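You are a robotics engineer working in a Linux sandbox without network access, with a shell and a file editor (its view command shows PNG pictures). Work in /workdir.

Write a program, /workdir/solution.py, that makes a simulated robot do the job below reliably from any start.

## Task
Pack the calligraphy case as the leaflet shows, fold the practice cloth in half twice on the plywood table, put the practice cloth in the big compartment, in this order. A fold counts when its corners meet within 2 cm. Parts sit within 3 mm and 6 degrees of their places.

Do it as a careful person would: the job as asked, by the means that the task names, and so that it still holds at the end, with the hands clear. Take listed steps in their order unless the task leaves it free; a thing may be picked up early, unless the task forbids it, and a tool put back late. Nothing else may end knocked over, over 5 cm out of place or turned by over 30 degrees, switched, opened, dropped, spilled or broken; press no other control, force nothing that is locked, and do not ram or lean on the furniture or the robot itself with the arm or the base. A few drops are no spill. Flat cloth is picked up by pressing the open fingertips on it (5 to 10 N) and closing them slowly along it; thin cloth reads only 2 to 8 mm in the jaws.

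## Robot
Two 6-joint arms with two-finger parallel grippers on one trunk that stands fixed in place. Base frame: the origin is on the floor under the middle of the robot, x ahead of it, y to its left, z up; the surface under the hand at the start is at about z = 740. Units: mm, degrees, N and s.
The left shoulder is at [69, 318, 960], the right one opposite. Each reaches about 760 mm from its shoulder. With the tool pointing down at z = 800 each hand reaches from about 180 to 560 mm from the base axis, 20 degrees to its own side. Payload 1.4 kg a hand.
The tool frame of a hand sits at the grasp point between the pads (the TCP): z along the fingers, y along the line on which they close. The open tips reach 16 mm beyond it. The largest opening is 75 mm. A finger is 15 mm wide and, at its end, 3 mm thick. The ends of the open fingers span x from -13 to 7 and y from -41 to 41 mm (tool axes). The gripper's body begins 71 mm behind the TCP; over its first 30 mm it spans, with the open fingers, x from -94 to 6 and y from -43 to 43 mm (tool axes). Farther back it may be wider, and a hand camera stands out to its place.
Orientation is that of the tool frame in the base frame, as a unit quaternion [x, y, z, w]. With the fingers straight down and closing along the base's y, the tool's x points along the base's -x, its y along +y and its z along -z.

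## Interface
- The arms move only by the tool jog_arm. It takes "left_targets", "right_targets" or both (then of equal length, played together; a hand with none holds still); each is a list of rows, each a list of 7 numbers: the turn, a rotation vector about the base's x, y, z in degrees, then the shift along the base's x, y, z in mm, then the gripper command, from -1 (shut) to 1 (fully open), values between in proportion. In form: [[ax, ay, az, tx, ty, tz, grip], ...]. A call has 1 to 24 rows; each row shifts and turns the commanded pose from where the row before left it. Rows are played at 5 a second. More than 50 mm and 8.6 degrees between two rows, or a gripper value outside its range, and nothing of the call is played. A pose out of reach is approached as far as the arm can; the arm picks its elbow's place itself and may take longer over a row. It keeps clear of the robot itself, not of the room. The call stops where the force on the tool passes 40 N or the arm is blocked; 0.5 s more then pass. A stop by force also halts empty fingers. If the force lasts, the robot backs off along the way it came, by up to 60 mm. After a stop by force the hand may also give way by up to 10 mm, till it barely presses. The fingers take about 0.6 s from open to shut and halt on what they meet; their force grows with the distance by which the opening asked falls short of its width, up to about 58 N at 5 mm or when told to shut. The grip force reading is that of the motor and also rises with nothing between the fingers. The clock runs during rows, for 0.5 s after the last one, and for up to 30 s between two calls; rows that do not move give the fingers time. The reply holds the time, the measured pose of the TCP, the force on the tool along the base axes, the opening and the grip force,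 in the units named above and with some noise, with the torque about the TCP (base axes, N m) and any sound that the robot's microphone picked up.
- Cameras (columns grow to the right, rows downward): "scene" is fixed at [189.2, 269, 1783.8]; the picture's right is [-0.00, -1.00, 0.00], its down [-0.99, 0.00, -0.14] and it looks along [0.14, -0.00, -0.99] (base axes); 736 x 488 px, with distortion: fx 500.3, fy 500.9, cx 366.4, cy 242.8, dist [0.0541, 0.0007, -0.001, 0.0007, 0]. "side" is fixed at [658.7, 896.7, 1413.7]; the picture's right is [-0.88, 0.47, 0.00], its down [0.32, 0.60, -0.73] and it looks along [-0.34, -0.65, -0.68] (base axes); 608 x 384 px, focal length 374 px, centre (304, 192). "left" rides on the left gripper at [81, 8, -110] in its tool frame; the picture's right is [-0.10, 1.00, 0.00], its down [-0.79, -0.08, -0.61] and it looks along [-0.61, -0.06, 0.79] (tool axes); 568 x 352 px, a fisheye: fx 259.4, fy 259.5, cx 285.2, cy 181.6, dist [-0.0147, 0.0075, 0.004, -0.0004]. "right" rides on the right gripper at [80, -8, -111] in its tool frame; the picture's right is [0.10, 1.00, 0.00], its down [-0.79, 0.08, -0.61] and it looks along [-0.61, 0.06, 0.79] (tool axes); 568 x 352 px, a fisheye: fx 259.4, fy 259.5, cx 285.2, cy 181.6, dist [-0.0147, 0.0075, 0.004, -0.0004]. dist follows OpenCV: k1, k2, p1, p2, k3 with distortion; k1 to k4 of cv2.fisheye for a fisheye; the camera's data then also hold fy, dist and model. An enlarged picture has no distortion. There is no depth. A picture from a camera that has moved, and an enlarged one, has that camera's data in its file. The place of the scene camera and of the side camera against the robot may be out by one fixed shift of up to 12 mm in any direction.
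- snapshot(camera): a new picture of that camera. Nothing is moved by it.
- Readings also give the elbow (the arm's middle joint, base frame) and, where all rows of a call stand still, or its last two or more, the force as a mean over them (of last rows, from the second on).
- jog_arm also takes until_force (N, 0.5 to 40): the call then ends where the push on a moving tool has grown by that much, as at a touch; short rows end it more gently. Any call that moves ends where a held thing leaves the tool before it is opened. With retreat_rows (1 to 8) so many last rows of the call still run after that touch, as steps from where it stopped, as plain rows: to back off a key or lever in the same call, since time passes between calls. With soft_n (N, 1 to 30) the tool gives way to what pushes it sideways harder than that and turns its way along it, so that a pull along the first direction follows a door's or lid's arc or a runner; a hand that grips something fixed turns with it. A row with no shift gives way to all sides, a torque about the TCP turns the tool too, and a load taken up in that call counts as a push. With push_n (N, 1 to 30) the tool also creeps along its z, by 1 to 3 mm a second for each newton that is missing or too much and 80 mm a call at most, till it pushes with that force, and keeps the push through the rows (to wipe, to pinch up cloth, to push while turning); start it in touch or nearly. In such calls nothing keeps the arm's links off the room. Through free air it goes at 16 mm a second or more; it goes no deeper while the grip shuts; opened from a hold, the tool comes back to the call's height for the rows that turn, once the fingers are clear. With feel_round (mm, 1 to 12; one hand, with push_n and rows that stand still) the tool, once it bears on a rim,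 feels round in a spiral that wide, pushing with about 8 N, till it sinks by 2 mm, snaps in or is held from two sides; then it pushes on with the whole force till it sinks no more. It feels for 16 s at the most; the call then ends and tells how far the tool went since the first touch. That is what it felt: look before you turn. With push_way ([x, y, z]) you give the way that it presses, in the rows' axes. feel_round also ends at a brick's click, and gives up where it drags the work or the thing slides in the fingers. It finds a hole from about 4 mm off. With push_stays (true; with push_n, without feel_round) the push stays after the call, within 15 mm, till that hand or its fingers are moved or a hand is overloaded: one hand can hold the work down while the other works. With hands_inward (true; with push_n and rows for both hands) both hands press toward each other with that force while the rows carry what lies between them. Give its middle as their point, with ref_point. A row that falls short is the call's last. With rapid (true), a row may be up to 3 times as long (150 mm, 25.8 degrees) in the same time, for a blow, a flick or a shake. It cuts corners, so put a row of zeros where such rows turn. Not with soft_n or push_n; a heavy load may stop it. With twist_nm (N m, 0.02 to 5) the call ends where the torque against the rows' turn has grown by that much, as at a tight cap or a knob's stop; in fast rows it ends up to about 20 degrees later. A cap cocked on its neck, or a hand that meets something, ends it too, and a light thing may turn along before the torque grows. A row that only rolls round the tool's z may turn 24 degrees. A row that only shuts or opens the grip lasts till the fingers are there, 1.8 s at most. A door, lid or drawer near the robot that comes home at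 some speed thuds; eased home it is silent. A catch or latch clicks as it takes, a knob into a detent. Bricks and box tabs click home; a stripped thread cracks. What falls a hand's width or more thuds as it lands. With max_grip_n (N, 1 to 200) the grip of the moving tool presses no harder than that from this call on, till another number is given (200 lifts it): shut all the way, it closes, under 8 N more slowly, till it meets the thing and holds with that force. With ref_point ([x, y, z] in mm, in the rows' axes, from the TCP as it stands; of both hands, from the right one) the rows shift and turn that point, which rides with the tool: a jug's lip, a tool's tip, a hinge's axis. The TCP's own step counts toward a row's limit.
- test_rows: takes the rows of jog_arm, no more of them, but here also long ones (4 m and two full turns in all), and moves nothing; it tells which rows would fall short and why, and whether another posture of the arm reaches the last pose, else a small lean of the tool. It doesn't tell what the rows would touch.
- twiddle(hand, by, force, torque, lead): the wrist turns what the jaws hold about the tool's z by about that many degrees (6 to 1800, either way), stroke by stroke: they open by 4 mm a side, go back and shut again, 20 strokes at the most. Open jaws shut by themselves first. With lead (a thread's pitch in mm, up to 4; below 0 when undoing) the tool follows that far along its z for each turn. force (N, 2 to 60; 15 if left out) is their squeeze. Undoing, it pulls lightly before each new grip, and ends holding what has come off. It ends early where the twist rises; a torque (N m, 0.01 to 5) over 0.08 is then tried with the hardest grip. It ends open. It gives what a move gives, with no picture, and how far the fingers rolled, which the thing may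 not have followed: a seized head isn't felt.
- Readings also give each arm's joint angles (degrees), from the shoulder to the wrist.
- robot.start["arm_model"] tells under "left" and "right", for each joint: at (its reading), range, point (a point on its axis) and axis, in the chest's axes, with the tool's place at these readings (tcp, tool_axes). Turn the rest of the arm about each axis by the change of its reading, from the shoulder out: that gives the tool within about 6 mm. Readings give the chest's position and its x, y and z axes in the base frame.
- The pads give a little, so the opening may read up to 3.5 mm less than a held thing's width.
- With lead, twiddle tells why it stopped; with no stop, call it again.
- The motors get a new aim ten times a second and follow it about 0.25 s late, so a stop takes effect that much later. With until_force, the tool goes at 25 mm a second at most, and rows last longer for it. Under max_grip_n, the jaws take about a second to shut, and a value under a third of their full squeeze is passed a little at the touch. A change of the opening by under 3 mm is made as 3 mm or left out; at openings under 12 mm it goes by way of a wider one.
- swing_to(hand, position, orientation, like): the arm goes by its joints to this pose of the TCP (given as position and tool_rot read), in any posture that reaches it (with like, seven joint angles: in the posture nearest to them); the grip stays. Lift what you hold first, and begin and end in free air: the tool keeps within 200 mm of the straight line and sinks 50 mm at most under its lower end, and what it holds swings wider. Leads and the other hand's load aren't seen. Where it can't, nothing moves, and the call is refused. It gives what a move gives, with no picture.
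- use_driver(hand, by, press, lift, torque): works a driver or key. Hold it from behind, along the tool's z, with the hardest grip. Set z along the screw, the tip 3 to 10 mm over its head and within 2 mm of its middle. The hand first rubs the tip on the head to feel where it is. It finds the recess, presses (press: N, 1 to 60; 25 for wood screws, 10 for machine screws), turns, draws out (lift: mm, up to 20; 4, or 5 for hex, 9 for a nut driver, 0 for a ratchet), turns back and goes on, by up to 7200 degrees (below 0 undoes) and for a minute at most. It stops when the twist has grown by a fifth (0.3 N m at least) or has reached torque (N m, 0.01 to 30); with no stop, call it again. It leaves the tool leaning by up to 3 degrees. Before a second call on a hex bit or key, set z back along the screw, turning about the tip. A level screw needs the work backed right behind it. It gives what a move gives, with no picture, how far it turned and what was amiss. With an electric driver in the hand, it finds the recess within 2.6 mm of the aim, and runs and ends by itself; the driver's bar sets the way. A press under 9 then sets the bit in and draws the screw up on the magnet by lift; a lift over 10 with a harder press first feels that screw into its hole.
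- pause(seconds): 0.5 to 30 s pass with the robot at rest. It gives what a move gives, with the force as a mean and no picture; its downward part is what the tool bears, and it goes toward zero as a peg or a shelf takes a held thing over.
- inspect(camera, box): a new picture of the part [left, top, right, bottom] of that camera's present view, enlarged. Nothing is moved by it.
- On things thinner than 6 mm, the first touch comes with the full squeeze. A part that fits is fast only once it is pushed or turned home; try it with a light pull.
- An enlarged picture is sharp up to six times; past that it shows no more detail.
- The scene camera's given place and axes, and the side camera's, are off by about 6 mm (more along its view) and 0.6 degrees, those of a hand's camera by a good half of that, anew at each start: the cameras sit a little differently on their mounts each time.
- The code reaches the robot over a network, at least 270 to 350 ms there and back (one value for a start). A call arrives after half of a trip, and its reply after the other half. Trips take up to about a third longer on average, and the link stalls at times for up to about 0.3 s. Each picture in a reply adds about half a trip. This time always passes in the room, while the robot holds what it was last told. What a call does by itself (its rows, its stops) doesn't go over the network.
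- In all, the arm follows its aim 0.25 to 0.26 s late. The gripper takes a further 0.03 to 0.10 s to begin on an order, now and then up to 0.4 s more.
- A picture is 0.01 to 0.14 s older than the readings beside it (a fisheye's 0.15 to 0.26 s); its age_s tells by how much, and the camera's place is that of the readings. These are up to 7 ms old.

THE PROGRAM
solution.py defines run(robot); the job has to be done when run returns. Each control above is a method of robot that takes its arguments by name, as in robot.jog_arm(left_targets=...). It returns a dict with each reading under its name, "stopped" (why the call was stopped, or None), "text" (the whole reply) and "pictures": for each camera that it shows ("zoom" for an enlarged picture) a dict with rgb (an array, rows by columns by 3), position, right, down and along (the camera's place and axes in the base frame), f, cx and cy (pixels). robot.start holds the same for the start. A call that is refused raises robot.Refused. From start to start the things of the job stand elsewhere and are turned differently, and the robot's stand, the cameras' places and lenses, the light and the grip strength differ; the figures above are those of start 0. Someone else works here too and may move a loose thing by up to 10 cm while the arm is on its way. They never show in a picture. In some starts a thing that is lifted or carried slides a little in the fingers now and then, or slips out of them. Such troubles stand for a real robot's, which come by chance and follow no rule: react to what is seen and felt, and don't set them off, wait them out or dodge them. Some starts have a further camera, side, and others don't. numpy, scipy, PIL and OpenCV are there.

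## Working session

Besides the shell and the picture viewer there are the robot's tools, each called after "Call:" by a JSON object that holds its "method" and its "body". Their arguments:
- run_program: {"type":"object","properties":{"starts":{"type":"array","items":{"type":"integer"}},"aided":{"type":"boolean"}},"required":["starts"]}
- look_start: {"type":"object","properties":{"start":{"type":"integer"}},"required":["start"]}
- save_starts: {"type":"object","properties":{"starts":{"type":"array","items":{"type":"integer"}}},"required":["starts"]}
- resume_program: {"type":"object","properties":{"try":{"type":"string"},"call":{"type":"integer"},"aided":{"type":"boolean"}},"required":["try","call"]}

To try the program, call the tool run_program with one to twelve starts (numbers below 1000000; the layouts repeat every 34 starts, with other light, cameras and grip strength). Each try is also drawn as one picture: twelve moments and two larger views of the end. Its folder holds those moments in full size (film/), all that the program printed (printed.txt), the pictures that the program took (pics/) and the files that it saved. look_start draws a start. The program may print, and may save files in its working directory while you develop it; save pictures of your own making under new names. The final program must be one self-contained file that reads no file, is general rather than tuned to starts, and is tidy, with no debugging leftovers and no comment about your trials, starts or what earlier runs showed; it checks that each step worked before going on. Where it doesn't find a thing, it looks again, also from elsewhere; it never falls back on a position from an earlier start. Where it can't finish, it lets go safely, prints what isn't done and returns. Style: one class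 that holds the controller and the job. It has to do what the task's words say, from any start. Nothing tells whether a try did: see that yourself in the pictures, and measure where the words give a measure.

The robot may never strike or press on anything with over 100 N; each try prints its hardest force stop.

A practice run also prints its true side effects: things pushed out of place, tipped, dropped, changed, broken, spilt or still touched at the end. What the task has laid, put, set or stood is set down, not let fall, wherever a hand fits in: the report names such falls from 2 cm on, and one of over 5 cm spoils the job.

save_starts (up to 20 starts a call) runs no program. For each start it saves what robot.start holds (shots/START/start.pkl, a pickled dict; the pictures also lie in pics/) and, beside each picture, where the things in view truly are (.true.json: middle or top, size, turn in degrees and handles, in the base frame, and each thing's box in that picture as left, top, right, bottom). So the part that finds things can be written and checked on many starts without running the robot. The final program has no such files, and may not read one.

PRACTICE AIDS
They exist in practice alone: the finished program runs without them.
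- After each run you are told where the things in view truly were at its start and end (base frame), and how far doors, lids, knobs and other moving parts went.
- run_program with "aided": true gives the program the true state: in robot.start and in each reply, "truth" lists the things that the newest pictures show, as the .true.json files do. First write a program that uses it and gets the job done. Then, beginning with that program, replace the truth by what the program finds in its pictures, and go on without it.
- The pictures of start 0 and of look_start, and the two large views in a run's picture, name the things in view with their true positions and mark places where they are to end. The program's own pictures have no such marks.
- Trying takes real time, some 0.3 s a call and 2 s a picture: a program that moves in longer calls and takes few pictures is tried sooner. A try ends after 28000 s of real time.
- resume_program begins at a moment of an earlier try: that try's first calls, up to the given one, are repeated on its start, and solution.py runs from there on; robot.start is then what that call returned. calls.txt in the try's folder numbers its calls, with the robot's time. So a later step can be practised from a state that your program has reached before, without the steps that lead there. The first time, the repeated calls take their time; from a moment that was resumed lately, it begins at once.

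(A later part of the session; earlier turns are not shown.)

```bash
cd /workdir && cat src/50_find.py src/60_parts.py
```

```text
    def prepare(self):
        for hand in SIDE:
            self.swing(hand, forward(hand, PARKED * [SIDE[hand], 1, 1, 1, 1, 1]))
        self.survey()
        for hand in ('right', 'left'):
            self.calibrate(hand)
            self.park(hand, 20)

    # ------------------------------------------------------------------------------- finding parts

    def look(self, hand):
        """A picture from a hand, set right by the case and the board, and whether those were seen."""
        arm, view = self.arms[hand], self.hand_view(hand)
        if arm.held:
            arm.held.pose = self.tool(hand) @ arm.hold
        view.placed = self.localise(hand, view, self.landmarks(), self.bodies())
        if arm.held:
            arm.held.pose = self.tool(hand) @ arm.hold
        return view

    def search(self, part, view, enlarge):
        """Seek a part all over the table in a picture; its pose is None if it is not there."""
        others = self.bodies(part)
        field, blanked = height_field(others), [*others, self.leaflet]
        ranked = sorted((guesses(part, view, spot, part.radius, 3, field, blanked)[0]
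                         for spot in colour_spots(part, view, self.table, blanked)),
                        key=lambda guess: -guess.score)
        best, tried = Record(merit=0.65, pose=None), []
        for guess in ranked:
            spot = origin(guess.pose)
            if guess.score > 0.15 and best.merit < 1 and all(norm(spot - old) > 15 for old in tried):
                tried.append(spot)
                close = self.scene_view(spot, 240 + 1.5 * part.radius) if enlarge else view
                best = max(best, recognise(part, close, spot, 12, field, others), key=lambda f: f.merit)
        part.pose = best.pose

    def survey(self):
        """Find the furniture and the loose parts from above."""
        for hand in SIDE:
            if self.table is not None:
                self.park(hand)
        before = self.case.pose
        whole = self.find_furniture()
        loose = [part for part in self.parts
                 if not part.packed and all(part is not arm.held for arm in self.arms.values())]
        for part in self.parts:
            if part.packed:
                part.pose = self.case.pose @ inverse(before) @ part.pose
        for part in loose:
            part.pose = None
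        for part in loose:
            self.search(part, whole, True)

    def seek(self, part):
        """Look for a lost part from above, then through the hands' cameras."""
        self.survey()
        spots = [('left', self.board, (0, 0, 0)), ('right', self.case, (0, -60, 0)),
                 ('left', self.board, (0, -260, 0)), ('right', self.case, (0, 180, 0)),
                 ('left', self.board, (-120, 100, 0)), ('left', self.board, (160, 60, 0))]
        for hand, body, spot in spots:
            if part.pose is None:
                self.take_turn(hand)
                self.travel(hand, self.gaze(hand, apply(body.pose, spot), 170, tilt=-5), 75)
                self.search(part, self.look(hand), False)
        if part.pose is None:
            raise RuntimeError(f'the {part.name} was not found')

    def inspect_part(self, hand, part):
        """Measure a resting part from close by. False, and no pose, if it is not about there."""
        view, others = self.look(hand), self.bodies(part)
        fit = recognise(part, view, origin(part.pose), 15, height_field(others), others, part.pose)
        if fit.merit < 0.6:
            part.pose = None
        return view

    # -------------------------------------------------------------------------------- planning moves

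    def seats(self, part):
        """Every pose in which the part would be packed."""
        base = self.case.pose if part.base is None else squared(part.base.pose, UP)
        packed = [other for other in self.parts if other.packed and other.name == part.name]
        spins = turn(Z, np.arange(0, 360, 360 / (part.symmetry or 12)))
        return np.array([base @ seat @ spin for seat in part.seats for spin in spins
                         if all(norm(origin(base @ seat) - origin(o.pose)) > 20
                                for o in packed if o is not part)])

    def misfit(self, part, pose):
        """The seat nearest to a pose, how far the pose is beside it at most, and how far above."""
        seats = self.seats(part)
        if not part.symmetry:
            seats = seats[:1] @ turn(Z, heading((inverse(seats[0]) @ pose)[:3, 0]))
        points = part.shape.points[part.shape.points[:, 2] < 12 - part.height / 2 + 0.1]
        off = apply(pose, points) - apply(seats, points)
        k = norm(off).max(1).argmin()
        return Record(seat=seats[k], beside=norm(off[k, :, :2]).max(), above=off[k, :, 2].max())

    def stops(self, part, field):
        """Free, level places where the part can be set down on its way, and what each costs."""
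        floors = [(self.case.pose @ shift(COMPARTMENT + (x, y, 0)), 0)
                  for x in (-65, 0, 65) for y in (-35, 0, 40)]
        if len(part.stances) > 1:
            floors += [(self.board.pose @ shift((x, y, BOARD_TOP)), 5)
                       for x, y in ((-110, -60), (-20, -60), (70, -60), (110, 40))]
        poses, costs = [], []
        for floor, cost in floors:
            for number, stance in enumerate(part.stances):
                depth = apply(stance, part.shape.points)[:, 2].min()
                for yaw in range(0, 360, 30):
                    poses.append(floor @ turn(Z, yaw) @ lift(-depth) @ stance)
                    costs.append(cost + 5 * number)
        poses = np.array(poses)
        free = headroom(widened(field, 8), apply(poses, part.skin[::3])).min(1) > -1
        return poses[free], np.array(costs, float)[free]

    def strain(self, hand, T, spans, field):
        """What it costs to open or close the fingers at tool poses; infinite where it cannot be."""
        tilt = angle_between(T[..., :3, 2], -UP)
        spans = np.broadcast_to(np.ceil(spans), tilt.shape)
        margin, room = np.full(tilt.shape, -1.0), np.full(tilt.shape, -1.0)
        near = (tilt < 66) & (spans < 67)
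        margin[near] = np.minimum(self.reach_margin(hand, T[near]),
                                  self.reach_margin(hand, lift(14) @ T[near]))
        for span in np.unique(spans[margin > 2]):
            points, keep_off = hand_points(span, 10)
            chosen = np.argwhere((margin > 2) & (spans == span))
            for chunk in np.array_split(chosen, 1 + len(chosen) // 2000):
                index = tuple(chunk.T)
                room[index] = (headroom(field, apply(T[index], points)) - keep_off).min(1)
        cost = 0.1 + (tilt / 12) ** 2 + np.maximum(0, 10 - margin) + 2 * np.maximum(0, 2 - room)
        return np.where(room > 0, cost, np.inf)

    def ways_askew(self, part, hand, onward, field):
        """A few ways to take a part that no square grasp suits, with their costs."""
        ways = []
        for grasp, cost in zip(part.grasps, onward):
            T = part.pose @ grasp.pose
            if np.isfinite(cost) and T[2, 2] < -0.5 and abs(T[2, 1]) < 0.5:
                poses, costs = askew(part, grasp)
                costs = costs + cost + self.strain(hand, poses, grasp.width, field)
                ways += [(c, pose, grasp) for c, pose in zip(costs, poses) if np.isfinite(c)]
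        found = []
        for cost, pose, grasp in sorted(ways, key=lambda way: way[0]):
            entry = straddled(part, grasp, pose)
            if entry and np.isfinite(self.strain(hand, part.pose @ entry.pose[None], entry.span, field)):
                found.append(Record(cost=cost, hand=hand, grasp=grasp, entry=entry))
            if len(found) == 30:
                break
        return found

    def plan(self, part):
        """The first grasp on the cheapest way to the part's seat, by way of stops where needed."""
        field = self.obstacles(part)
        stops, tolls = self.stops(part, field)
        seats = lift(part.drop) @ self.seats(part)
        poses = np.concatenate([stops, seats, part.pose[None]])
        holds, spans, prices = (np.array([getattr(grasp, key) for grasp in part.grasps])
                                for key in ('pose', 'span', 'cost'))
        strains = {hand: self.strain(hand, poses[:, None] @ holds, spans, field) + prices
                   for hand in SIDE}
        strains['left'][len(stops):-1] = np.inf
        strains['right'][len(stops):-1] *= np.where(prices < 10, 4, np.inf)
        to_go = np.r_[np.full(len(stops), np.inf), np.zeros(len(seats))]
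        for _ in range(4):
            onward = {hand: (strain[:-1] + to_go[:, None]).min(0) for hand, strain in strains.items()}
            totals = np.array([strains[hand] + onward[hand] for hand in SIDE])
            to_go[:len(stops)] = totals[:, :len(stops)].min((0, 2)) + tolls + 25
        ways = [Record(cost=cost, hand=hand, grasp=grasp, entry=grasp)
                for hand, costs in zip(SIDE, totals[:, -1])
                for grasp, cost in zip(part.grasps, costs) if np.isfinite(cost)]
        if len(ways) < 3:
            for hand in SIDE:
                ways += self.ways_askew(part, hand, onward[hand] + prices + 10, field)
        for way in sorted(ways, key=lambda way: way.cost + 12 * part.missed.count((way.hand, id(way.grasp)))):
            if self.allowed(way.hand, part.pose @ way.entry.pose):
                return Record(**vars(way), source=part.pose, to_go=to_go, stops=len(stops),
                              places=inverse(self.case.pose) @ poses[:-1])
        raise RuntimeError(f'no hand can take the {part.name} where it lies')

    def destination(self, part, plan):
        """The best place for the part as the hand now holds it, and whether that is its seat."""
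        places, field = self.case.pose @ plan.places, self.obstacles(part)
        for hold, slack in ((inverse(self.arms[plan.hand].hold), 1.5), (plan.grasp.pose, 0)):
            costs = self.strain(plan.hand, lift(slack) @ places @ hold, plan.grasp.width, field)
            costs[plan.stops:] *= np.inf if plan.hand == 'left' or plan.grasp.cost >= 10 else 4
            costs += np.minimum(plan.to_go, 1000)
            for k in np.argsort(costs)[:np.isfinite(costs).sum()]:
                if self.allowed(plan.hand, places[k] @ hold):
                    return places[k], k >= plan.stops
        return plan.source, False

    def opening(self, T, width, field):
        """The widest gap, of a few, with which the fingers fit round the part at this tool pose."""
        for extra in (24, 18, 14):
            points, keep_off = hand_points(width, extra + 2)
            if width + extra <= 75 and (headroom(field, apply(lift(1.5) @ T, points)) > keep_off).all():
                return width + extra
        return min(width + 10, 75)

    # -------------------------------------------------------------------------------- handling parts

    def take_turn(self, hand):
        self.park('left' if hand == 'right' else 'right', 20)

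    def run_up(self, hand, T, above):
        """A pose about at one above another, from which every joint has some way to go."""
        errors = self.arms[hand].errors
        links, start = true_links(hand, np.array([T, above]), errors)
        way = np.nan_to_num(start - links)
        way = np.where(way < 0, -1, 1) * np.maximum(np.abs(way), (0.6, 0.6, 0.6, 0.8, 0.8, 1.0))
        return true_pose(hand, links + way, errors)

    def measure_hold(self, hand, view, resting=False):
        """Fit the pose of the held part in the hand. False if it is not seen there.

        A brush's pitch hardly shows, and does not count: it pivots level as it is laid down.
        """
        arm = self.arms[hand]
        part, tool = arm.held, self.tool(hand)
        others, expected, fits = self.bodies(part), tool @ arm.hold, []
        pitches, loose = ((0,), 0.02) if part.drop else ((0, 12, -12), 1)
        for spread, slips in ((0.5, [(0, 0)]), (4, grid(pitches, (0, 1)))):
            for pitch, slide in np.reshape(slips, (2, -1)).T:
                part.pose = tool @ turn(Y, pitch) @ arm.hold
                doubt = doubt_about(part.pose, tool, [0.7, 3 * spread * loose, 0.7, spread, 0.4, spread])
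                if resting:
                    floor = doubt_about(part.pose, shift(origin(part.pose)), [99, 99, 99, 99, 99, 0.4])
                    spreads = [1, (2 + spread) * loose, 1.5, 1 + spread, 0.6, 1 + spread]
                    doubt = doubt_about(part.pose, tool, spreads)
                    doubt = np.linalg.inv(np.linalg.inv(doubt) + np.linalg.inv(floor))
                if slide:
                    steps = project(view, origin(part.pose) + np.array([tool[:3, 0], 0 * UP]))
                    way = steps[0] - steps[1]
                    slid = best_slide(view, [part], 24, others, 4) @ way / (way @ way)
                    part.pose = shift(slid * tool[:3, 0]) @ part.pose
                reaches = [9, 6, 4, 3, 2] if spread > 1 else [5, 3, 2]
                fit = align([view], [part], [unknown(part, doubt, expected)], reaches, others, 3)
                fits.append(Record(edges=fit.share[0] - 0.06 * len(fits[:1]), pose=part.pose))
            if fits[0].edges > 0.8:
                break
        best = max(fits, key=lambda fit: fit.edges)
        part.pose = best.pose if best.edges > 0.4 else expected
        arm.hold = inverse(tool) @ part.pose
        return best.edges > 0.4

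    def holds(self, hand, width):
        return width - 5 < self.arms[hand].gap < width + 4

    def pick(self, part, plan):
        """Take up a part. False if it was not as planned, and the hand is empty."""
        hand, grasp, entry = plan.hand, plan.grasp, plan.entry
        arm, field = self.arms[hand], self.obstacles(part)
        self.take_turn(hand)
        if not self.travel(hand, self.raised(hand, part.pose @ entry.pose, HOVER), max(entry.span + 14, 45)):
            part.missed.append((hand, id(grasp)))
            return False
        self.inspect_part(hand, part)
        if part.pose is None:
            return False
        part.pose = nearest_twin(part, part.pose, plan.source)
        T, change = part.pose @ entry.pose, untwist(inverse(plan.source) @ part.pose)
        if (norm(change[:3]) > 12 or norm(change[3:]) > 10
                or np.isinf(self.strain(hand, lift(0.7) @ T[None], entry.span, field))):
            return False
        gap, outward = self.opening(T, entry.span, field), unit(UP - T[2, 1] * T[:3, 1])
        above = shift(headroom_needed(part, T) * outward) @ T
        if self.reach_margin(hand, above) < 1:
            above = lift(14) @ T
        for _ in range(3):
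            self.move({hand: [self.run_up(hand, above, lift(10) @ above), above]}, 6,
                      {hand: gap / 37.5 - 1}, learn=True)
            if norm(origin(self.tool(hand) - above)[:2]) < (gap - entry.span) / 6:
                break
        self.move({hand: T}, 6)
        if self.tool(hand)[2, 3] > T[2, 3] + 1.2:
            self.move({hand: T}, 6)
        if norm(origin(self.tool(hand) - T)) < 5:
            self.set_gap(hand, grasp.width - 1, 3 if entry is grasp else 8)
            self.set_gap(hand, 0, 2)
        rolled = part.shape.polished and (arm.gap > 16.6) != (grasp.width > 17)
        if rolled or not self.holds(hand, grasp.width):
            if self.holds(hand, grasp.width):
                part.pose = part.pose @ turn(X, 90)
            else:
                part.missed.append((hand, id(grasp)))
            self.release(hand, gap)
            self.inspect_part(hand, part)
            return False
        hold = inverse(self.tool(hand)) @ part.pose
        hold = squared(hold, np.array([0.0, 1, 0]), hold[:3, :3] @ grasp.pose[:3, 1])
        arm.held, arm.hold = part, shift((0, -apply(hold, origin(grasp.pose))[1], 0)) @ hold
        self.measure_hold(hand, self.look(hand), resting=entry is grasp)
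        return True

    def release(self, hand, gap):
        """Open the fingers to a gap and lift the hand clear."""
        arm = self.arms[hand]
        if arm.held:
            arm.held.pose = self.tool(hand) @ arm.hold
        arm.grip, arm.held = max(arm.grip, (arm.gap - 4) / 37.5 - 1), None
        self.set_gap(hand, gap, 4)
        here = self.tool(hand)
        self.move({hand: [self.raised(hand, here, height) for height in (12, HOVER + 10)]}, 10)

    def set_down(self, hand, T):
        """Lower the held part onto a floor, with the tool at this pose."""
        for _ in range(2):
            if not self.move({hand: [self.run_up(hand, lift(7) @ T, lift(17) @ T), lift(7) @ T]}, 7, learn=True):
                return
            if norm(origin(self.tool(hand) - T) - 7 * UP) < 3:
                break
        for depth in (1.5, 3, 5):
            if not self.move({hand: lift(-depth) @ T}, 3) or self.tool(hand)[2, 3] < T[2, 3] + 1:
                return

    def aim(self, hand, part, seat):
        """The turns of shoulder and wrist that put the held part on its pocket's rim, centred.

        Also gives how many mm a degree of each joint moves the part.
        """
        arm = self.arms[hand]
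        links = self.links(hand) + np.vstack([np.zeros(6), 0.1 * np.eye(6)])
        poses = inverse(seat) @ true_pose(hand, links, arm.errors) @ arm.hold
        foot = part.height / 2 * UP
        miss = np.c_[apply(poses, -foot) + foot - part.depth * UP,
                     part.radius * poses[:, 1, 0] if part.symmetry else links[:, 5] - links[0, 5]]
        slope, turns, used = (miss[1:] - miss[0]) / 0.1, np.zeros(6), [1, 3, 4, 5]
        turns[used] = np.linalg.solve(slope[used].T, -miss[0])
        return turns, norm(slope)

    def insert(self, hand, part):
        """Line the held part up over its seat and lower it in. False if it did not go in.

        The joints stick and slip, so the fewer move, the better the aim: the wrist alone lines
        the part up, and the shoulder alone takes it past the rim.
        """
        arm, shoulder_only = self.arms[hand], np.eye(6)[1]
        for _ in range(5):
            seat = self.misfit(part, part.pose).seat
            T = lift(part.depth) @ seat @ inverse(arm.hold)
            if self.reach_margin(hand, T) < 1:
                return False
            links = true_links(hand, T, arm.errors)
            per_mm = shoulder_only * np.degrees(1 / levers(hand, links, origin(arm.hold))[1])
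            T = true_pose(hand, links + 6.5 * per_mm, arm.errors)
            path = [self.run_up(hand, T, lift(10) @ T), T]
            for nudge in range(9):
                if not self.move({hand: path}, 5, learn=True):
                    return False
                view = self.look(hand)
                if not view.placed or not self.measure_hold(hand, view):
                    return False
                turns, reach = self.aim(hand, part, seat)
                wrong = np.abs(turns) * reach > (0.8 if part.drop else 0.4) + 0.04 * nudge
                lost = abs(turns[1] / per_mm[1] + 6.5) > 6
                wrong[1] = False
                if lost or not wrong.any():
                    break
                end = self.links(hand) + turns * wrong
                start = end - np.sign(turns) * wrong * np.maximum(np.abs(turns), 0.6)
                path = true_pose(hand, np.array([start, end]), arm.errors)
            if lost or np.abs(turns * reach)[3:].max() > 1.6:
                continue
            past_rim = true_pose(hand, self.links(hand) + turns * shoulder_only - 2.5 * per_mm, arm.errors)
            if not self.move({hand: [past_rim, lift(part.drop - 2) @ seat @ inverse(arm.hold)]}, 3):
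                return False
            self.measure_hold(hand, self.look(hand))
            fit = self.misfit(part, part.pose)
            if fit.above < part.drop + 2.5 and fit.beside < 2.4:
                return True
        return False

    def carry(self, part, plan):
        """Bring the held part to its seat or to a stop on the way, and let go of it there."""
        hand, arm, width = plan.hand, self.arms[plan.hand], plan.grasp.width
        self.move({hand: [self.raised(hand, self.tool(hand), height) for height in (8, HOVER)]}, 8)
        for _ in range(4):
            if not self.holds(hand, width):
                break
            place, final = self.destination(part, plan)
            hover = self.raised(hand, place @ inverse(arm.hold), HOVER - 10 + final * part.depth)
            if not self.travel(hand, hover):
                continue
            view = self.look(hand)
            if not view.placed:
                self.survey()
                continue
            self.measure_hold(hand, view)
            if self.reach_margin(hand, place @ inverse(arm.hold)) < 1:
                continue
            if not final:
                self.set_down(hand, place @ inverse(arm.hold))
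            elif not self.insert(hand, part):
                plan.to_go[plan.stops:] += 40
                self.move({hand: self.raised(hand, self.tool(hand), 20)}, 8)
                continue
            if self.holds(hand, width):
                self.release(hand, self.opening(self.tool(hand), width, self.obstacles(part)))
                part.pose = self.misfit(part, part.pose).seat if final else part.pose
                self.inspect_part(hand, part)
                return
        if self.holds(hand, width):
            raise RuntimeError(f'the {part.name} could not be set down')
        self.release(hand, 75)
        part.pose = None

    def pack(self, part):
        for _ in range(12):
            if part.pose is None:
                self.seek(part)
            fit = self.misfit(part, part.pose)
            part.packed = fit.beside < 2.8 and fit.above < 2.5
            if part.packed:
                return
            plan = self.plan(part)
            if self.pick(part, plan):
                self.carry(part, plan)
        raise RuntimeError(f'the {part.name} would not go into its place')
```

```bash
cd /workdir && cat src/30_things.py src/35_ground.py src/37_search.py
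```

```text
# ------------------------------------------------------------------------------------------ things

INSERT = 22.0
FLOOR = 4.0
BOARD_TOP = 9.0
COMPARTMENT = np.array([0.0, 95.0, FLOOR])
HOVER = 35.0
FINGER = ((16, -5.9, 5.3, 0, 3), (-9.3, -26.8, 6.3, 0.34, 6.4), (-45.5, -56.8, 6.3, 2.5, 21.3),
          (-71, -94, 6.3, 3.5, 22))
POCKETS = [(rectangle(213.3, 14, INSERT, (0, y)), 5) for y in (-9, -39)]
POCKETS += [(rectangle(92, 18, INSERT, (x, -73)), 6.5) for x in (56, -56)]
POCKETS += [(rectangle(87, 54, INSERT, (-64, -136)), 10), (rectangle(22, 22, INSERT, (24, -164)), 10),
            (circle(24, INSERT, (86, -138)), 10), (circle(17, INSERT, (24, -117)), 10)]


def case_shape():
    """The case, from the middle of its underside, with the big compartment toward +y."""
    walls = [block(4.5, 375, 0, 26, (s * 122.4, 0)) for s in (1, -1)]
    walls += [block(240.3, 4.5, 0, 26, (0, s * 185.25)) for s in (1, -1)]
    inside = [block(240.3, 190, 0, INSERT, (0, -88)), block(240.3, 176, 0, FLOOR, (0, 95))]
    return make_shape(walls + inside, [(rim, UP, 1) for rim, _ in POCKETS])


def finger_solids(gap, grown=0.0):
    """The two fingers in tool axes, from their cross sections: z, x from, x to, y from, y to."""
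    return [np.array([[x, side * (gap / 2 + y), z + grown]
                      for z, x0, x1, y0, y1 in pair
                      for x in (x0 - grown, x1 + grown) for y in (y0 - grown, y1 + grown)])
            for pair in zip(FINGER, FINGER[1:]) for side in (1, -1)]


def finger_outline(gap):
    """The fingers' ends as dark silhouettes, without the seams between their sections."""
    shape = make_shape(finger_solids(gap))
    low, high = np.sort([shape.a[:, 2], shape.b[:, 2]], 0)
    kept = (low > -50) & ((high > low) | (low > 0))
    for key in ('a', 'b', 'n1', 'n2'):
        setattr(shape, key, getattr(shape, key)[kept])
    shape.sharp, shape.polarity = np.zeros(kept.sum(), bool), np.ones(kept.sum())
    return shape


def gripper_blocker(gap):
    return make_shape(finger_solids(gap, 1.5) + [block(120, 130, -120, -60, (-44, 0))])


def hand_points(gap, opening=0.0):
    """Points on the hand in tool axes, as it opens from a gap, and how far each stays off things."""
    points = []
    for z in (16, 10, 2, -9, -21, -33, -45, -58):
        x0, x1, y0, y1 = (np.interp(-z, -np.array(FINGER)[:, 0], c) for c in np.array(FINGER).T[1:])
        points += [(x, side * (gap / 2 + y), z) for side in (1, -1)
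                   for y in np.linspace(y0 + 1, y1 + opening / 2, 2 + (opening > 14))
                   for x in np.linspace(x0, x1, 2 + int((x1 - x0) / 16))]
    for axes in ((np.linspace(-94, 10, 5), np.linspace(-62, 62, 6), (-64, -120)),
                 ((69, 93), (-20, 0, 20), (-96, -122)), ((-80, -10), (-40, 40), (-190,))):
        points += list(zip(*grid(*axes)))
    points = np.array(points, float)
    return points, np.interp(-points[:, 2], (-16, 60), (0.3, 7))


def grasps(tips, width, spins=(0, 180), angles=np.arange(-30, 53, 7.5), frame=np.eye(4), cost=0.0):
    """Tool poses in a part's axes that close on it with the fingertips at one of the given points.

    The tool is spun about the frame's z from closing along its y, then tilted about the line on
    which it closes. From above, the tips' lower corner is at the point. With a wider range of
    angles the tips go a little beyond it.
    """
    tip, spin, angle = grid(np.arange(len(tips)), spins, angles)
    T = frame @ hand_pose(np.zeros(3), spin, angle)
    if np.ptp(angles) < 90:
        T = lift(5.6 * np.abs(T[:, 2, 0])) @ T @ lift(-16)
    else:
        T = T @ lift(-12)
    return [Record(pose=shift(tips[k]) @ pose, width=width, span=width, cost=cost + 2 * k)
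            for k, pose in zip(tip, T)]


def askew(part, grasp):
    """Tool poses turned, rolled or drawn back from a grasp on a resting part, and what each costs.

    The part turns into the square grasp as the fingers close.
    """
    T = part.pose @ grasp.pose
    pivot = shift(apply(T, 16 * UP)) @ turn(Z, heading(T[:3, Y]))
    yaw, roll, back = grid(np.arange(-30, 31, 10), np.arange(-24, 25, 8), (0, 4, 8))
    change = turn(Z, yaw) @ turn(Y, roll)
    tips = apply(inverse(pivot) @ T, [(0, side * (grasp.width / 2 + 7), 16) for side in (1, -1)])
    rise = tips[:, 2].min() - apply(change, tips)[..., 2].min(1)
    poses = lift(rise + 0.4 * back) @ pivot @ change @ inverse(pivot) @ T @ lift(-0.6 * back)
    return poses, 4 + (yaw / 7) ** 2 + (roll / 5) ** 2 + back


def straddled(part, grasp, T):
    """The grasp made from a tool pose askew of it; None if the fingers would miss the part."""
    x, y, z = apply(inverse(T) @ part.pose, part.skin).T
    edge = np.interp(-z, -np.array(FINGER)[:, 0], np.array(FINGER)[:, 1])
    across = apply(inverse(grasp.pose), part.skin)[:, 1]
    gripped = (z < 12) & (x > edge + 1) & (x < 5)
    if not all((gripped & (side * across > grasp.width / 2 - 1)).any() for side in (1, -1)):
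        return None
    passed = y[(z < 18) & (x > edge - 3) & (x < 9)]
    pose = inverse(part.pose) @ T @ shift((0, (passed.min() + passed.max()) / 2, 0))
    return Record(pose=pose, width=grasp.width, span=np.ptp(passed), cost=grasp.cost)


def make_part(name, solids, marks, colours, seats, holds, stances, symmetry, mass, base=None, drop=0):
    """A part, described from the middle of its underside and used from its centre.

    It belongs at one of the seats, on its base part or else in the case. The stances are the ways
    in which it can rest, upright first. It repeats so many times in a turn about its z (0: round).
    It is let go drop above its seat.
    """
    height = np.vstack(solids)[:, 2].max()
    down = lift(-height / 2)
    shape = make_shape([apply(down, s) for s in solids], [(apply(down, p), n, n is UP) for p, n in marks])
    for hold in holds:
        hold.pose = down @ hold.pose
    return Record(name=name, shape=shape, skin=skin(shape, 3), radius=norm(shape.points).max(),
                  height=height, colours=colours, grasps=holds, stances=stances, symmetry=symmetry,
                  mass=mass, base=base, drop=drop, depth=(11 if base else INSERT) - seats[0][2],
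                  seats=[shift(seat) @ lift(height / 2) for seat in seats],
                  pose=None, packed=False, missed=[])


def make_parts():
    """The parts in the order of the leaflet."""
    upright, on_side, on_end = np.eye(4), turn(X, 90), turn(Y, 90)
    around, all_round = np.arange(0, 360, 30), np.arange(-180, 180, 7.5)

    def at(*heights):
        return [(0, 0, z) for z in heights]

    def bands(radius, *heights):
        return [(circle(radius, z), None) for z in heights]

    def brush(name, colours, y):
        along = lift(6) @ turn(Y, 90)
        solid = apply(along, lathe((6, -105), (6, 77), (4.2, 92), (0.6, 105), count=16))
        ferrule = [(apply(along, circle(6, x, count=16)), None) for x in (57, 67.5)]
        holds = grasps([(x, 0, 1.5) for x in (-8, -28, 12)], 12)
        return make_part(name, [solid], ferrule, colours, [(0.5, y, INSERT - 5)], holds, [upright],
                         1, 0.02, drop=4.5)

    def weight():
        holds = grasps([(0, 0, 3.5), (0, 0, 9), (-12, 0, 9), (12, 0, 9)], 16)
        ends = [(x, 0, 9) for x in (26, -26)]
        holds += grasps(ends, 16, angles=all_round, cost=12)
        holds += grasps(ends, 18, angles=all_round, frame=on_side, cost=12)
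        part = make_part('paperweight', [block(90, 16, 0, 18)], [], ['brass'],
                         [(x, -73, INSERT - 6.5) for x in (56, -56)], holds, [upright, on_end], 2, 0.2)
        part.shape.polished = True
        return part

    pot = make_part('paste pot', [lathe((23, 0), (23, 22))],
                    [(circle(18.9, 22), UP), *bands(23, 4.7, 8.75)], ['paste', 'white'],
                    [(86, -138, INSERT - 10)], grasps(at(6, 12.5), 46, around), [upright], 0, 0.05)
    stone = make_part('ink stone', [block(85, 52, 0, 22)], [(rectangle(73.5, 40.5, 22), UP)],
                      ['slate'], [(-64, -136, INSERT - 10)],
                      grasps([(0, 0, 6), (0, 0, 12.5), (-12, 0, 8), (12, 0, 8)], 52), [upright], 2, 0.2)
    pot_cover = make_part('pot cover', [lathe((17, 0), (17, 6.7)),
                                        lathe((23, 6.7), (23, 10.7), (6, 15.9)),
                                        lathe((6, 15.9), (7.25, 25.5), (5, 29))], [], ['blue'],
                          [(0, 0, 11 - 6.7)], grasps(at(17.5), 14.5, around), [upright], 0, 0.03, pot)
    stone_cover = make_part('stone cover', [block(85, 52, 8.5, 17), block(71, 38, 0, 8.5)], [],
                            ['rosewood'], [(0, 0, 11 - 8.5)],
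                            grasps([(0, 0, 5), (0, 0, 9.5), (-12, 0, 6), (12, 0, 6)], 52),
                            [upright], 2, 0.05, stone)
    seal = make_part('seal', [block(20, 20, 0, 56)], [], ['jade'],
                     [(24, -164, INSERT - 10)],
                     grasps(at(34, 41), 20, (0, 90, 180, 270))
                     + grasps(at(40, 28, 16), 20, (0, 90, 180, 270), all_round, cost=10),
                     [upright, on_end], 4, 0.06)
    bottle = make_part('ink bottle', [lathe((16, 0), (16, 45.7), (9, 52.8)), lathe((9.4, 52.8), (9.4, 66))],
                       bands(16, 13.9, 23.4, 29.2, 39), ['black', 'cream'], [(24, -117, INSERT - 10)],
                       grasps(at(30), 32, around) + grasps(at(54), 18.8, around, cost=4)
                       + grasps(at(36), 32, around[::3], all_round, cost=10),
                       [upright, on_end], 0, 0.06)
    return [brush('beige brush', ['bamboo', 'white'], -9),
            brush('brown brush', ['ebony', 'tuft'], -39),
            weight(), weight(), pot, stone, pot_cover, stone_cover, seal, bottle]


CASE = case_shape()
BOARD = make_shape([block(330, 240, 0, BOARD_TOP)])
RAILS = make_shape([block(10, length, BOARD_TOP, top, (x, y)) for x in (-70, 30)
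                    for length, y, top in ((78, 33, 18), (12, 0, 21), (26, 33, 21), (12, 66, 21))])
LEAFLET = make_shape([np.array([(x, y, z) for x, z in ((-5, 0), (195, 0), (185, 265))
                                for y in (-216, 216)], float)])
TRUNK = make_shape([block(246, 846, 0, 860, (40, 0)), block(130, 740, 0, 1000, (50, 0))])


# -------------------------------------------------------------------------------- the height field

CELL = 2.0
CORNER = np.array([0.0, -760.0])
CELLS = (460, 880)


def cover(image, points, value):
    """Paint the convex hull of points that are given as rows and columns."""
    hull = cv2.convexHull(np.round(points[:, ::-1] * 16).astype(np.int32))
    return cv2.fillConvexPoly(image, hull, value, cv2.LINE_8, 4)


def height_field(bodies):
    """The height of the table and of the bodies on it, rows along x and columns along y."""
    field = np.full(CELLS, TABLE, np.float32)
    for body in bodies:
        for solid in body.shape.solids:
            points = apply(body.pose, solid)
            planes = ConvexHull(points).equations
            low, high = (np.clip((p[:2] - CORNER) // CELL + 1, 0, CELLS).astype(int)
                         for p in (points.min(0), points.max(0)))
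            i, j = grid(np.arange(low[0], high[0]), np.arange(low[1], high[1]))
            upward = planes[:, 2] > -1e-6
            level = -((np.c_[i, j] * CELL + CORNER) @ planes[:, :2].T + planes[:, 3])
            level /= np.where(upward, np.maximum(planes[:, 2], 1e-6), planes[:, 2])
            top, bottom = level[:, upward].min(1), level[:, ~upward].max(1)
            field[i, j] = np.where(top > bottom, np.maximum(field[i, j], top), field[i, j])
        for rim, depth in POCKETS if body.shape is CASE else ():
            rim = apply(body.pose, rim + np.sign(rim - rim.mean(0)) * [1, 1, 0])
            cover(field, (rim[:, :2] - CORNER) / CELL, TABLE + INSERT - depth)
    return field


def widened(field, by):
    size = 2 * round(by / CELL) + 1
    return cv2.dilate(field, cv2.getStructuringElement(cv2.MORPH_ELLIPSE, (size, size)))


def headroom(field, points):
    """How far the points are above the field."""
    cell = np.clip((points[..., :2] - CORNER) / CELL + 0.5, 0, np.subtract(CELLS, 1)).astype(int)
    return points[..., 2] - field[cell[..., 0], cell[..., 1]]


def settled(part, pose, field):
    """The pose in which a part rests on the field, leaning from the given one where it must."""
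    points = part.skin @ pose[:3, :3].T
    depth = -points[:, 2].min()
    points, lean = points[points[:, 2] < min(11 - depth, -1)], np.zeros(2)
    level = np.ptp(headroom(field, points * [1.1, 1.1, 0] + origin(pose))) < 0.5
    for step, count in ((1, 0),) if level else ((5, 6), (1, 4)):
        a, b = grid(*(middle + step * np.arange(-count, count + 1) for middle in lean))
        leans = turn(X, a) @ turn(Y, b)
        rise = -headroom(field, apply(leans, points) + origin(pose)).min(1)
        k = (rise + depth * (1 - leans[:, 2, 2]) + 0.02 * np.hypot(a, b)).argmin()
        lean = np.array([a[k], b[k]])
    return lift(rise[k]) @ shift(origin(pose)) @ leans[k] @ shift(-origin(pose)) @ pose


# ------------------------------------------------------------------------------- recognising parts

# Each colour's log red over green, log blue over green and log brightness, and their spreads.
COLOURS = {
    'plywood': ((0.17, -0.26, 0.0), (0.03, 0.04, 0.25)),
    'grey': ((0.0, 0.02, -0.08), (0.03, 0.045, 0.22)),
    'felt': ((0.73, -0.06, -0.45), (0.07, 0.04, 0.35)),
    'bamboo': ((0.19, -0.37, -0.28), (0.03, 0.04, 0.2)),
    'white': ((0.03, -0.01, 0.3), (0.03, 0.04, 0.2)),
    'ebony': ((0.21, -0.04, -0.88), (0.06, 0.04, 0.22)),
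    'tuft': ((0.31, -0.35, -0.35), (0.04, 0.05, 0.2)),
    'brass': ((0.24, -0.85, -0.3), (0.08, 0.2, 0.6)),
    'paste': ((1.0, 0.01, -0.6), (0.13, 0.04, 0.25)),
    'slate': ((0.0, 0.07, -0.95), (0.04, 0.04, 0.28)),
    'blue': ((-0.24, 0.53, -0.45), (0.09, 0.13, 0.35)),
    'rosewood': ((0.36, -0.08, -0.62), (0.08, 0.05, 0.22)),
    'jade': ((-0.12, -0.21, -0.2), (0.06, 0.07, 0.35)),
    'black': ((0.01, 0.01, -1.35), (0.06, 0.06, 0.35)),
    'cream': ((0.07, -0.17, -0.1), (0.03, 0.05, 0.3)),
}
# What some of them also look like, in shade or lit by the red felt.
SHADES = {'white': ['grey'], 'black': ['ebony', 'slate'], 'slate': ['ebony', 'black']}


def tints(rgb):
    red, green, blue = np.moveaxis(np.log(rgb + np.float32(3)), -1, 0)
    return np.stack([red - green, blue - green, (red + green + blue) / 3], -1)


def white_point(rgb):
    """The tints of a neutral grey in this picture, judged by the plywood."""
    tint, plywood = tints(rgb[::3, ::3]).reshape(-1, 3), np.array(COLOURS['plywood'][0])
    white = np.array([0.0, -0.04, 4.7])
    for width in (1.5, 1, 0.6):
        near = (np.abs(tint - white - plywood) < width * np.array([0.08, 0.1, 0.6])).all(1)
        if near.sum() > 50:
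            white = np.median(tint[near], 0) - plywood
    return white


def likeness(rgb, white, names):
    """How likely each pixel is to have one of the named colours rather than another."""
    tint = (tints(rgb) - white).astype(np.float32)
    odds = {name: (1 + (((tint - np.float32(mean)) / np.float32(spread)) ** 2).sum(-1) / 8) ** -5
            for name, (mean, spread) in COLOURS.items()}
    return np.nan_to_num(sum(odds[name] for name in names) / (sum(odds.values()) + 1e-3))


def find_slab(view, length, width, z, trait, sides=4, low=(60, -700), high=(860, 950)):
    """The pose of the rectangle at whose sides a trait of the colours rises most, going inward.

    With three sides, the rectangle's far side does not count.
    """
    cell = 3.0
    tint = cv2.GaussianBlur(trait(plan_view(view, low, high, TABLE + z, cell)), (0, 0), 0.8)
    centre = (tint.shape[1] / 2, tint.shape[0] / 2)
    a, b = round(length / cell / 2), round(width / cell / 2)
    best = None
    for yaw in range(-30, 31, 2):
        spin = cv2.getRotationMatrix2D(centre, -yaw, 1)
        image = cv2.warpAffine(tint, spin, tint.shape[::-1], borderValue=np.nan)
        score = 1
        for axis, sign in ((0, 1), (1, 1), (1, -1), (0, -1))[:sides]:
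            rise = sign * (np.roll(image, -1, axis) - np.roll(image, 1, axis))
            side = cv2.blur(np.nan_to_num(np.clip(rise, 0, 0.25), nan=0.04), ((2 * b, 1), (1, 2 * a))[axis])
            score = score * np.roll(side + 0.1 * (4 - sides) * axis, sign * (a, b)[axis], axis)
        score[:a + 1] = score[-a - 1:] = score[:, :b] = score[:, -b:] = 0
        row, column = np.unravel_index(score.argmax(), score.shape)
        if best is None or score.max() > best[0]:
            place = cv2.invertAffineTransform(spin) @ (column, row, 1)
            best = score.max(), shift([*(low + cell * place[::-1]), TABLE]) @ turn(Z, yaw)
    return best[1]


def find_leaflet(view, case):
    """The pose of the leaflet's foot, where the plywood meets white paper behind the case."""
    def paper(rgb):
        return likeness(rgb, view.white, ['white']) / 10 - likeness(rgb, view.white, ['plywood']) / 5

    x, y = origin(case.pose)[:2]
    slab = find_slab(view, 30, 420, 5, paper, 3, (x + 135, y - 300), (x + 380, y + 900))
    return slab @ shift((-15, 0, 0))


def shadow(view, points, z):
    """Where the points appear on the plane at height z."""
    eye = origin(eye_pose(view))
    return (eye + (points - eye) * ((z - eye[2]) / (points[:, 2] - eye[2]))[:, None])[:, :2]


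def find_table(view, things):
    """The corners of the table top on which these things stand, as far as it is seen."""
    cell, low = 4.0, np.array([100.0, -700.0])
    wood = likeness(plan_view(view, low, (900, 950), TABLE, cell), view.white, ['plywood', 'bamboo'])
    wood = cv2.morphologyEx(np.uint8(wood > 0.5), cv2.MORPH_OPEN, np.ones((3, 3)))
    cover(wood, (np.vstack([apply(t.pose, t.shape.points)[:, :2] for t in things]) - low) / cell, 1)
    _, labels, sizes, _ = cv2.connectedComponentsWithStats(cv2.dilate(wood, np.ones((9, 9))))
    cells = np.argwhere(wood * (labels == 1 + sizes[1:, cv2.CC_STAT_AREA].argmax()))
    return low + cell * cells[ConvexHull(cells).vertices]


def colour_plan(colours, view, low, high, z, cell, others):
    """A plan of where the colours show, with the other bodies blanked, but for case and board."""
    plan = likeness(plan_view(view, low, high, z, cell), view.white, colours).astype(np.float32)
    for body in others:
        if not any(body.shape is shape for shape in (CASE, BOARD, RAILS)):
            cover(plan, (shadow(view, apply(body.pose, body.shape.points), z) - low) / cell, 0)
    return plan


def colour_spots(part, view, table, others, count=5):
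    """The places on the table where the part's main colour shows most."""
    cell, z, low = 3.0, TABLE + 20, table.min(0)
    size = np.sort(np.ptp(part.shape.points, axis=0))
    plan = colour_plan(part.colours[:1], view, low, table.max(0), z, cell, others)
    blobs = cv2.GaussianBlur(plan, (0, 0), size[1] / 4 / cell)
    blobs -= cv2.GaussianBlur(plan, (0, 0), size[1] / cell)
    blobs *= cover(np.zeros_like(blobs), (table - low) / cell, 1)
    spots = []
    for _ in range(count):
        row, column = np.unravel_index(blobs.argmax(), blobs.shape)
        spots.append(np.array([*(low + cell * np.array([row, column])), z]))
        cv2.circle(blobs, (int(column), int(row)), round(size[2] * 0.7 / cell), -1, -1)
    return spots


def guesses(part, view, spot, reach, cell, field, others):
    """Poses within reach of a spot at which the part's silhouette fits its colours, best first."""
    half = 1.3 * part.radius + 12
    low, high = spot[:2] - half - reach, spot[:2] + half + reach + cell
    plan = colour_plan(part.colours, view, low, high, spot[2], cell, others)
    ring = np.ones((2 * round(4 / cell) + 1,) * 2, np.uint8)
    floor = spot[2] - headroom(field, spot)
    found = []
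    for number, stance in enumerate(part.stances[:1] if part.shape.polished else part.stances):
        repeats = part.symmetry if stance[2, 2] > 0.5 else 2 if part.symmetry else 1
        for yaw in np.arange(0, 360 / repeats, 4 if part.radius > 60 else 9) if repeats else [0]:
            pose = turn(Z, yaw) @ stance
            pose = shift([*spot[:2], floor - apply(pose, part.shape.points)[:, 2].min()]) @ pose
            inside = np.zeros((int(2 * half / cell),) * 2, np.float32)
            for solid in part.shape.solids:
                cover(inside, (shadow(view, apply(pose, solid), spot[2]) - spot[:2] + half) / cell, 1)
            around = cv2.dilate(inside, ring) - inside
            pattern = inside / max(inside.sum(), 1) - around / max(around.sum(), 1)
            score = cv2.matchTemplate(plan, pattern, cv2.TM_CCORR)
            slide = np.array(np.unravel_index(score.argmax(), score.shape)) * cell - reach
            found.append(Record(score=score.max(), stance=number, pose=shift([*slide, 0]) @ pose))
    return sorted(found, key=lambda guess: -guess.score)


def squared(pose, way, axis=None):
    """The pose turned the shortest way till one of its axes, or the given one, points that way."""
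    axes = np.hstack([pose[:3, :3], -pose[:3, :3]]).T
    axis = axes[(axes @ way).argmax()] if axis is None else axis
    turned = pose.copy()
    turned[:3, :3] = Rotation.align_vectors([way], [axis])[0].as_matrix() @ pose[:3, :3]
    return turned


def visible(view, points, bodies):
    """The pixels of those points that are in the picture and that no body hides."""
    points = points[in_picture(view, project(view, points))]
    for body in [*bodies, *riders(view)]:
        points = points[~hidden(body, origin(eye_pose(view)), points)]
    return project(view, points)


def agreement(part, view, others):
    """How much of the part's visible surface has its colours in the picture."""
    points = apply(part.pose, part.skin[::1 + len(part.skin) // 400])
    if part.shape.polished:
        top = squared(part.pose, UP)[2, :3] @ part.pose[:3, :3].T
        points = points[points @ top > (points @ top).max() - 1]
    uv = visible(view, points, [part, *others])
    if len(uv) < 10:
        return 0.0
    colours = {name for colour in part.colours for name in [colour, *SHADES.get(colour, ())]}
    return likeness(sample(view.picture['rgb'], uv[None]), view.white, colours).mean()


def groove_side(part, view, others):
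    """How much darker a line shows where the seal's groove belongs than at its other end."""
    across, depths = np.linspace(-7, 7, 8), []
    ring = np.array([p for a in across for s in (10, -10) for p in ((a, s, 0), (s, a, 0))])
    for end in (1, -1):
        profile = []
        for z in np.arange(19, 25.6, 0.5):
            uv = visible(view, apply(part.pose, ring + end * z * UP), [part, *others])
            profile.append(np.log(sample(view.image, uv[None]).mean()) if len(uv) > 3 else np.nan)
        profile = np.array(profile)
        dips = np.minimum(profile[:-6], profile[6:]) - profile[3:-3]
        depths.append(np.nan_to_num(dips).max())
    return depths[0] - depths[1]


def judged(part, view, fit, others):
    edges, colour = fit.share[0] * min(1, fit.count[0] / 20), agreement(part, view, others)
    return Record(pose=part.pose, edges=edges, colour=colour, merit=edges * (0.4 + colour ** 0.5))


def fit_resting(part, view, pose, reach, field, others):
    """Fit a part that rests on the field, from a pose that is up to reach mm off."""
    scale = view.picture['f'] / norm(origin(pose) - origin(eye_pose(view)))
    spacing = max(2.5, 2 * scale)
    part.pose = settled(part, squared(pose, UP), field)
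    steps = project(view, origin(part.pose) + np.diag([1.0, 1, 0]))
    slide = best_slide(view, [part], reach * scale, others, spacing)
    part.pose = shift([*np.linalg.solve((steps[:2] - steps[2]).T, slide), 0]) @ part.pose
    for reaches in ([4 * scale, 3 * scale, 2 * scale], [1.5 * scale, 3, 2]):
        part.pose = settled(part, squared(part.pose, UP), field)
        lean = 0.5 if np.abs(part.pose[2, :3]).max() > 0.9999 else 4
        doubt = doubt_about(part.pose, shift(origin(part.pose)), [lean, lean, 8, 8, 8, 0.3 + lean / 4])
        fit = align([view], [part], [unknown(part, doubt)], np.maximum(reaches, 2), others, spacing)
    return judged(part, view, fit, others)


def fit_in_place(part, view, pose, field, others):
    """Fit a part that is about at this pose, whatever it rests on."""
    part.pose = pose
    doubt = doubt_about(pose, shift(origin(pose)), [1.5, 1.5, 2, 1.5, 1.5, 0.7])
    fit = align([view], [part], [unknown(part, doubt)], [6, 4, 3, 2], others, 3)
    points = part.skin @ part.pose[:3, :3].T
    above = headroom(field, points * (1.2, 1.2, 0) + origin(part.pose)).max() + points[:, 2].min()
    part.pose = lift(max(0.0, -above)) @ part.pose
    return judged(part, view, fit, others)


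def recognise(part, view, spot, reach, field, others, expected=None):
    """The best fit of a part within reach of a spot, where the part is then put."""
    fits, starts = [], []
    if expected is not None:
        fits = [fit_resting(part, view, expected, 5, field, others),
                fit_in_place(part, view, expected, field, others)]
        for fit in fits:
            fit.merit += 0.04
    if all(fit.merit < 0.95 for fit in fits):
        ranked = guesses(part, view, spot, reach, 1.5, field, others)
        for guess in ranked:
            rivals = [other.pose for other in starts if other.stance == guess.stance]
            if guess.score >= ranked[0].score - 0.3 and len(rivals) < 3 and all(
                    norm(untwist(inverse(pose) @ guess.pose)[:3]) > 12 for pose in rivals):
                starts.append(guess)
        fits += [fit_resting(part, view, guess.pose, 7, field, others) for guess in starts]
    best = max(fits, key=lambda fit: fit.merit)
    part.pose = best.pose
    if part.name == 'seal':
        if expected is not None and expected[:3, 2] @ part.pose[:3, 2] < 0:
            part.pose = part.pose @ turn(Y, 180)
        if groove_side(part, view, others) < -0.04:
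            part.pose = part.pose @ turn(Y, 180)
    return Record(pose=part.pose, merit=best.merit, fits=fits)


def nearest_twin(part, pose, like):
    """Of the poses in which the part looks the same, the one nearest to another."""
    twins = pose @ turn(Z, np.arange(0, 360, 360 / (part.symmetry or 720)))
    if part.name == 'paperweight':
        twins = np.concatenate([twins, twins @ turn(X, 180)])
    elif 'brush' in part.name:
        twins = pose @ turn(X, np.arange(360))
    return twins[np.einsum('nij,ij->n', twins[:, :3, :3], like[:3, :3]).argmax()]


def headroom_needed(part, T):
    """How far above a grasp the fingertips are clear of the part."""
    tips = apply(T, [(x, y, 16) for x in (-6, 6) for y in (-20, 20)])
    return float(np.clip(apply(part.pose, part.shape.points)[:, 2].max() - tips[:, 2].min() + 3, 8, 22))
```

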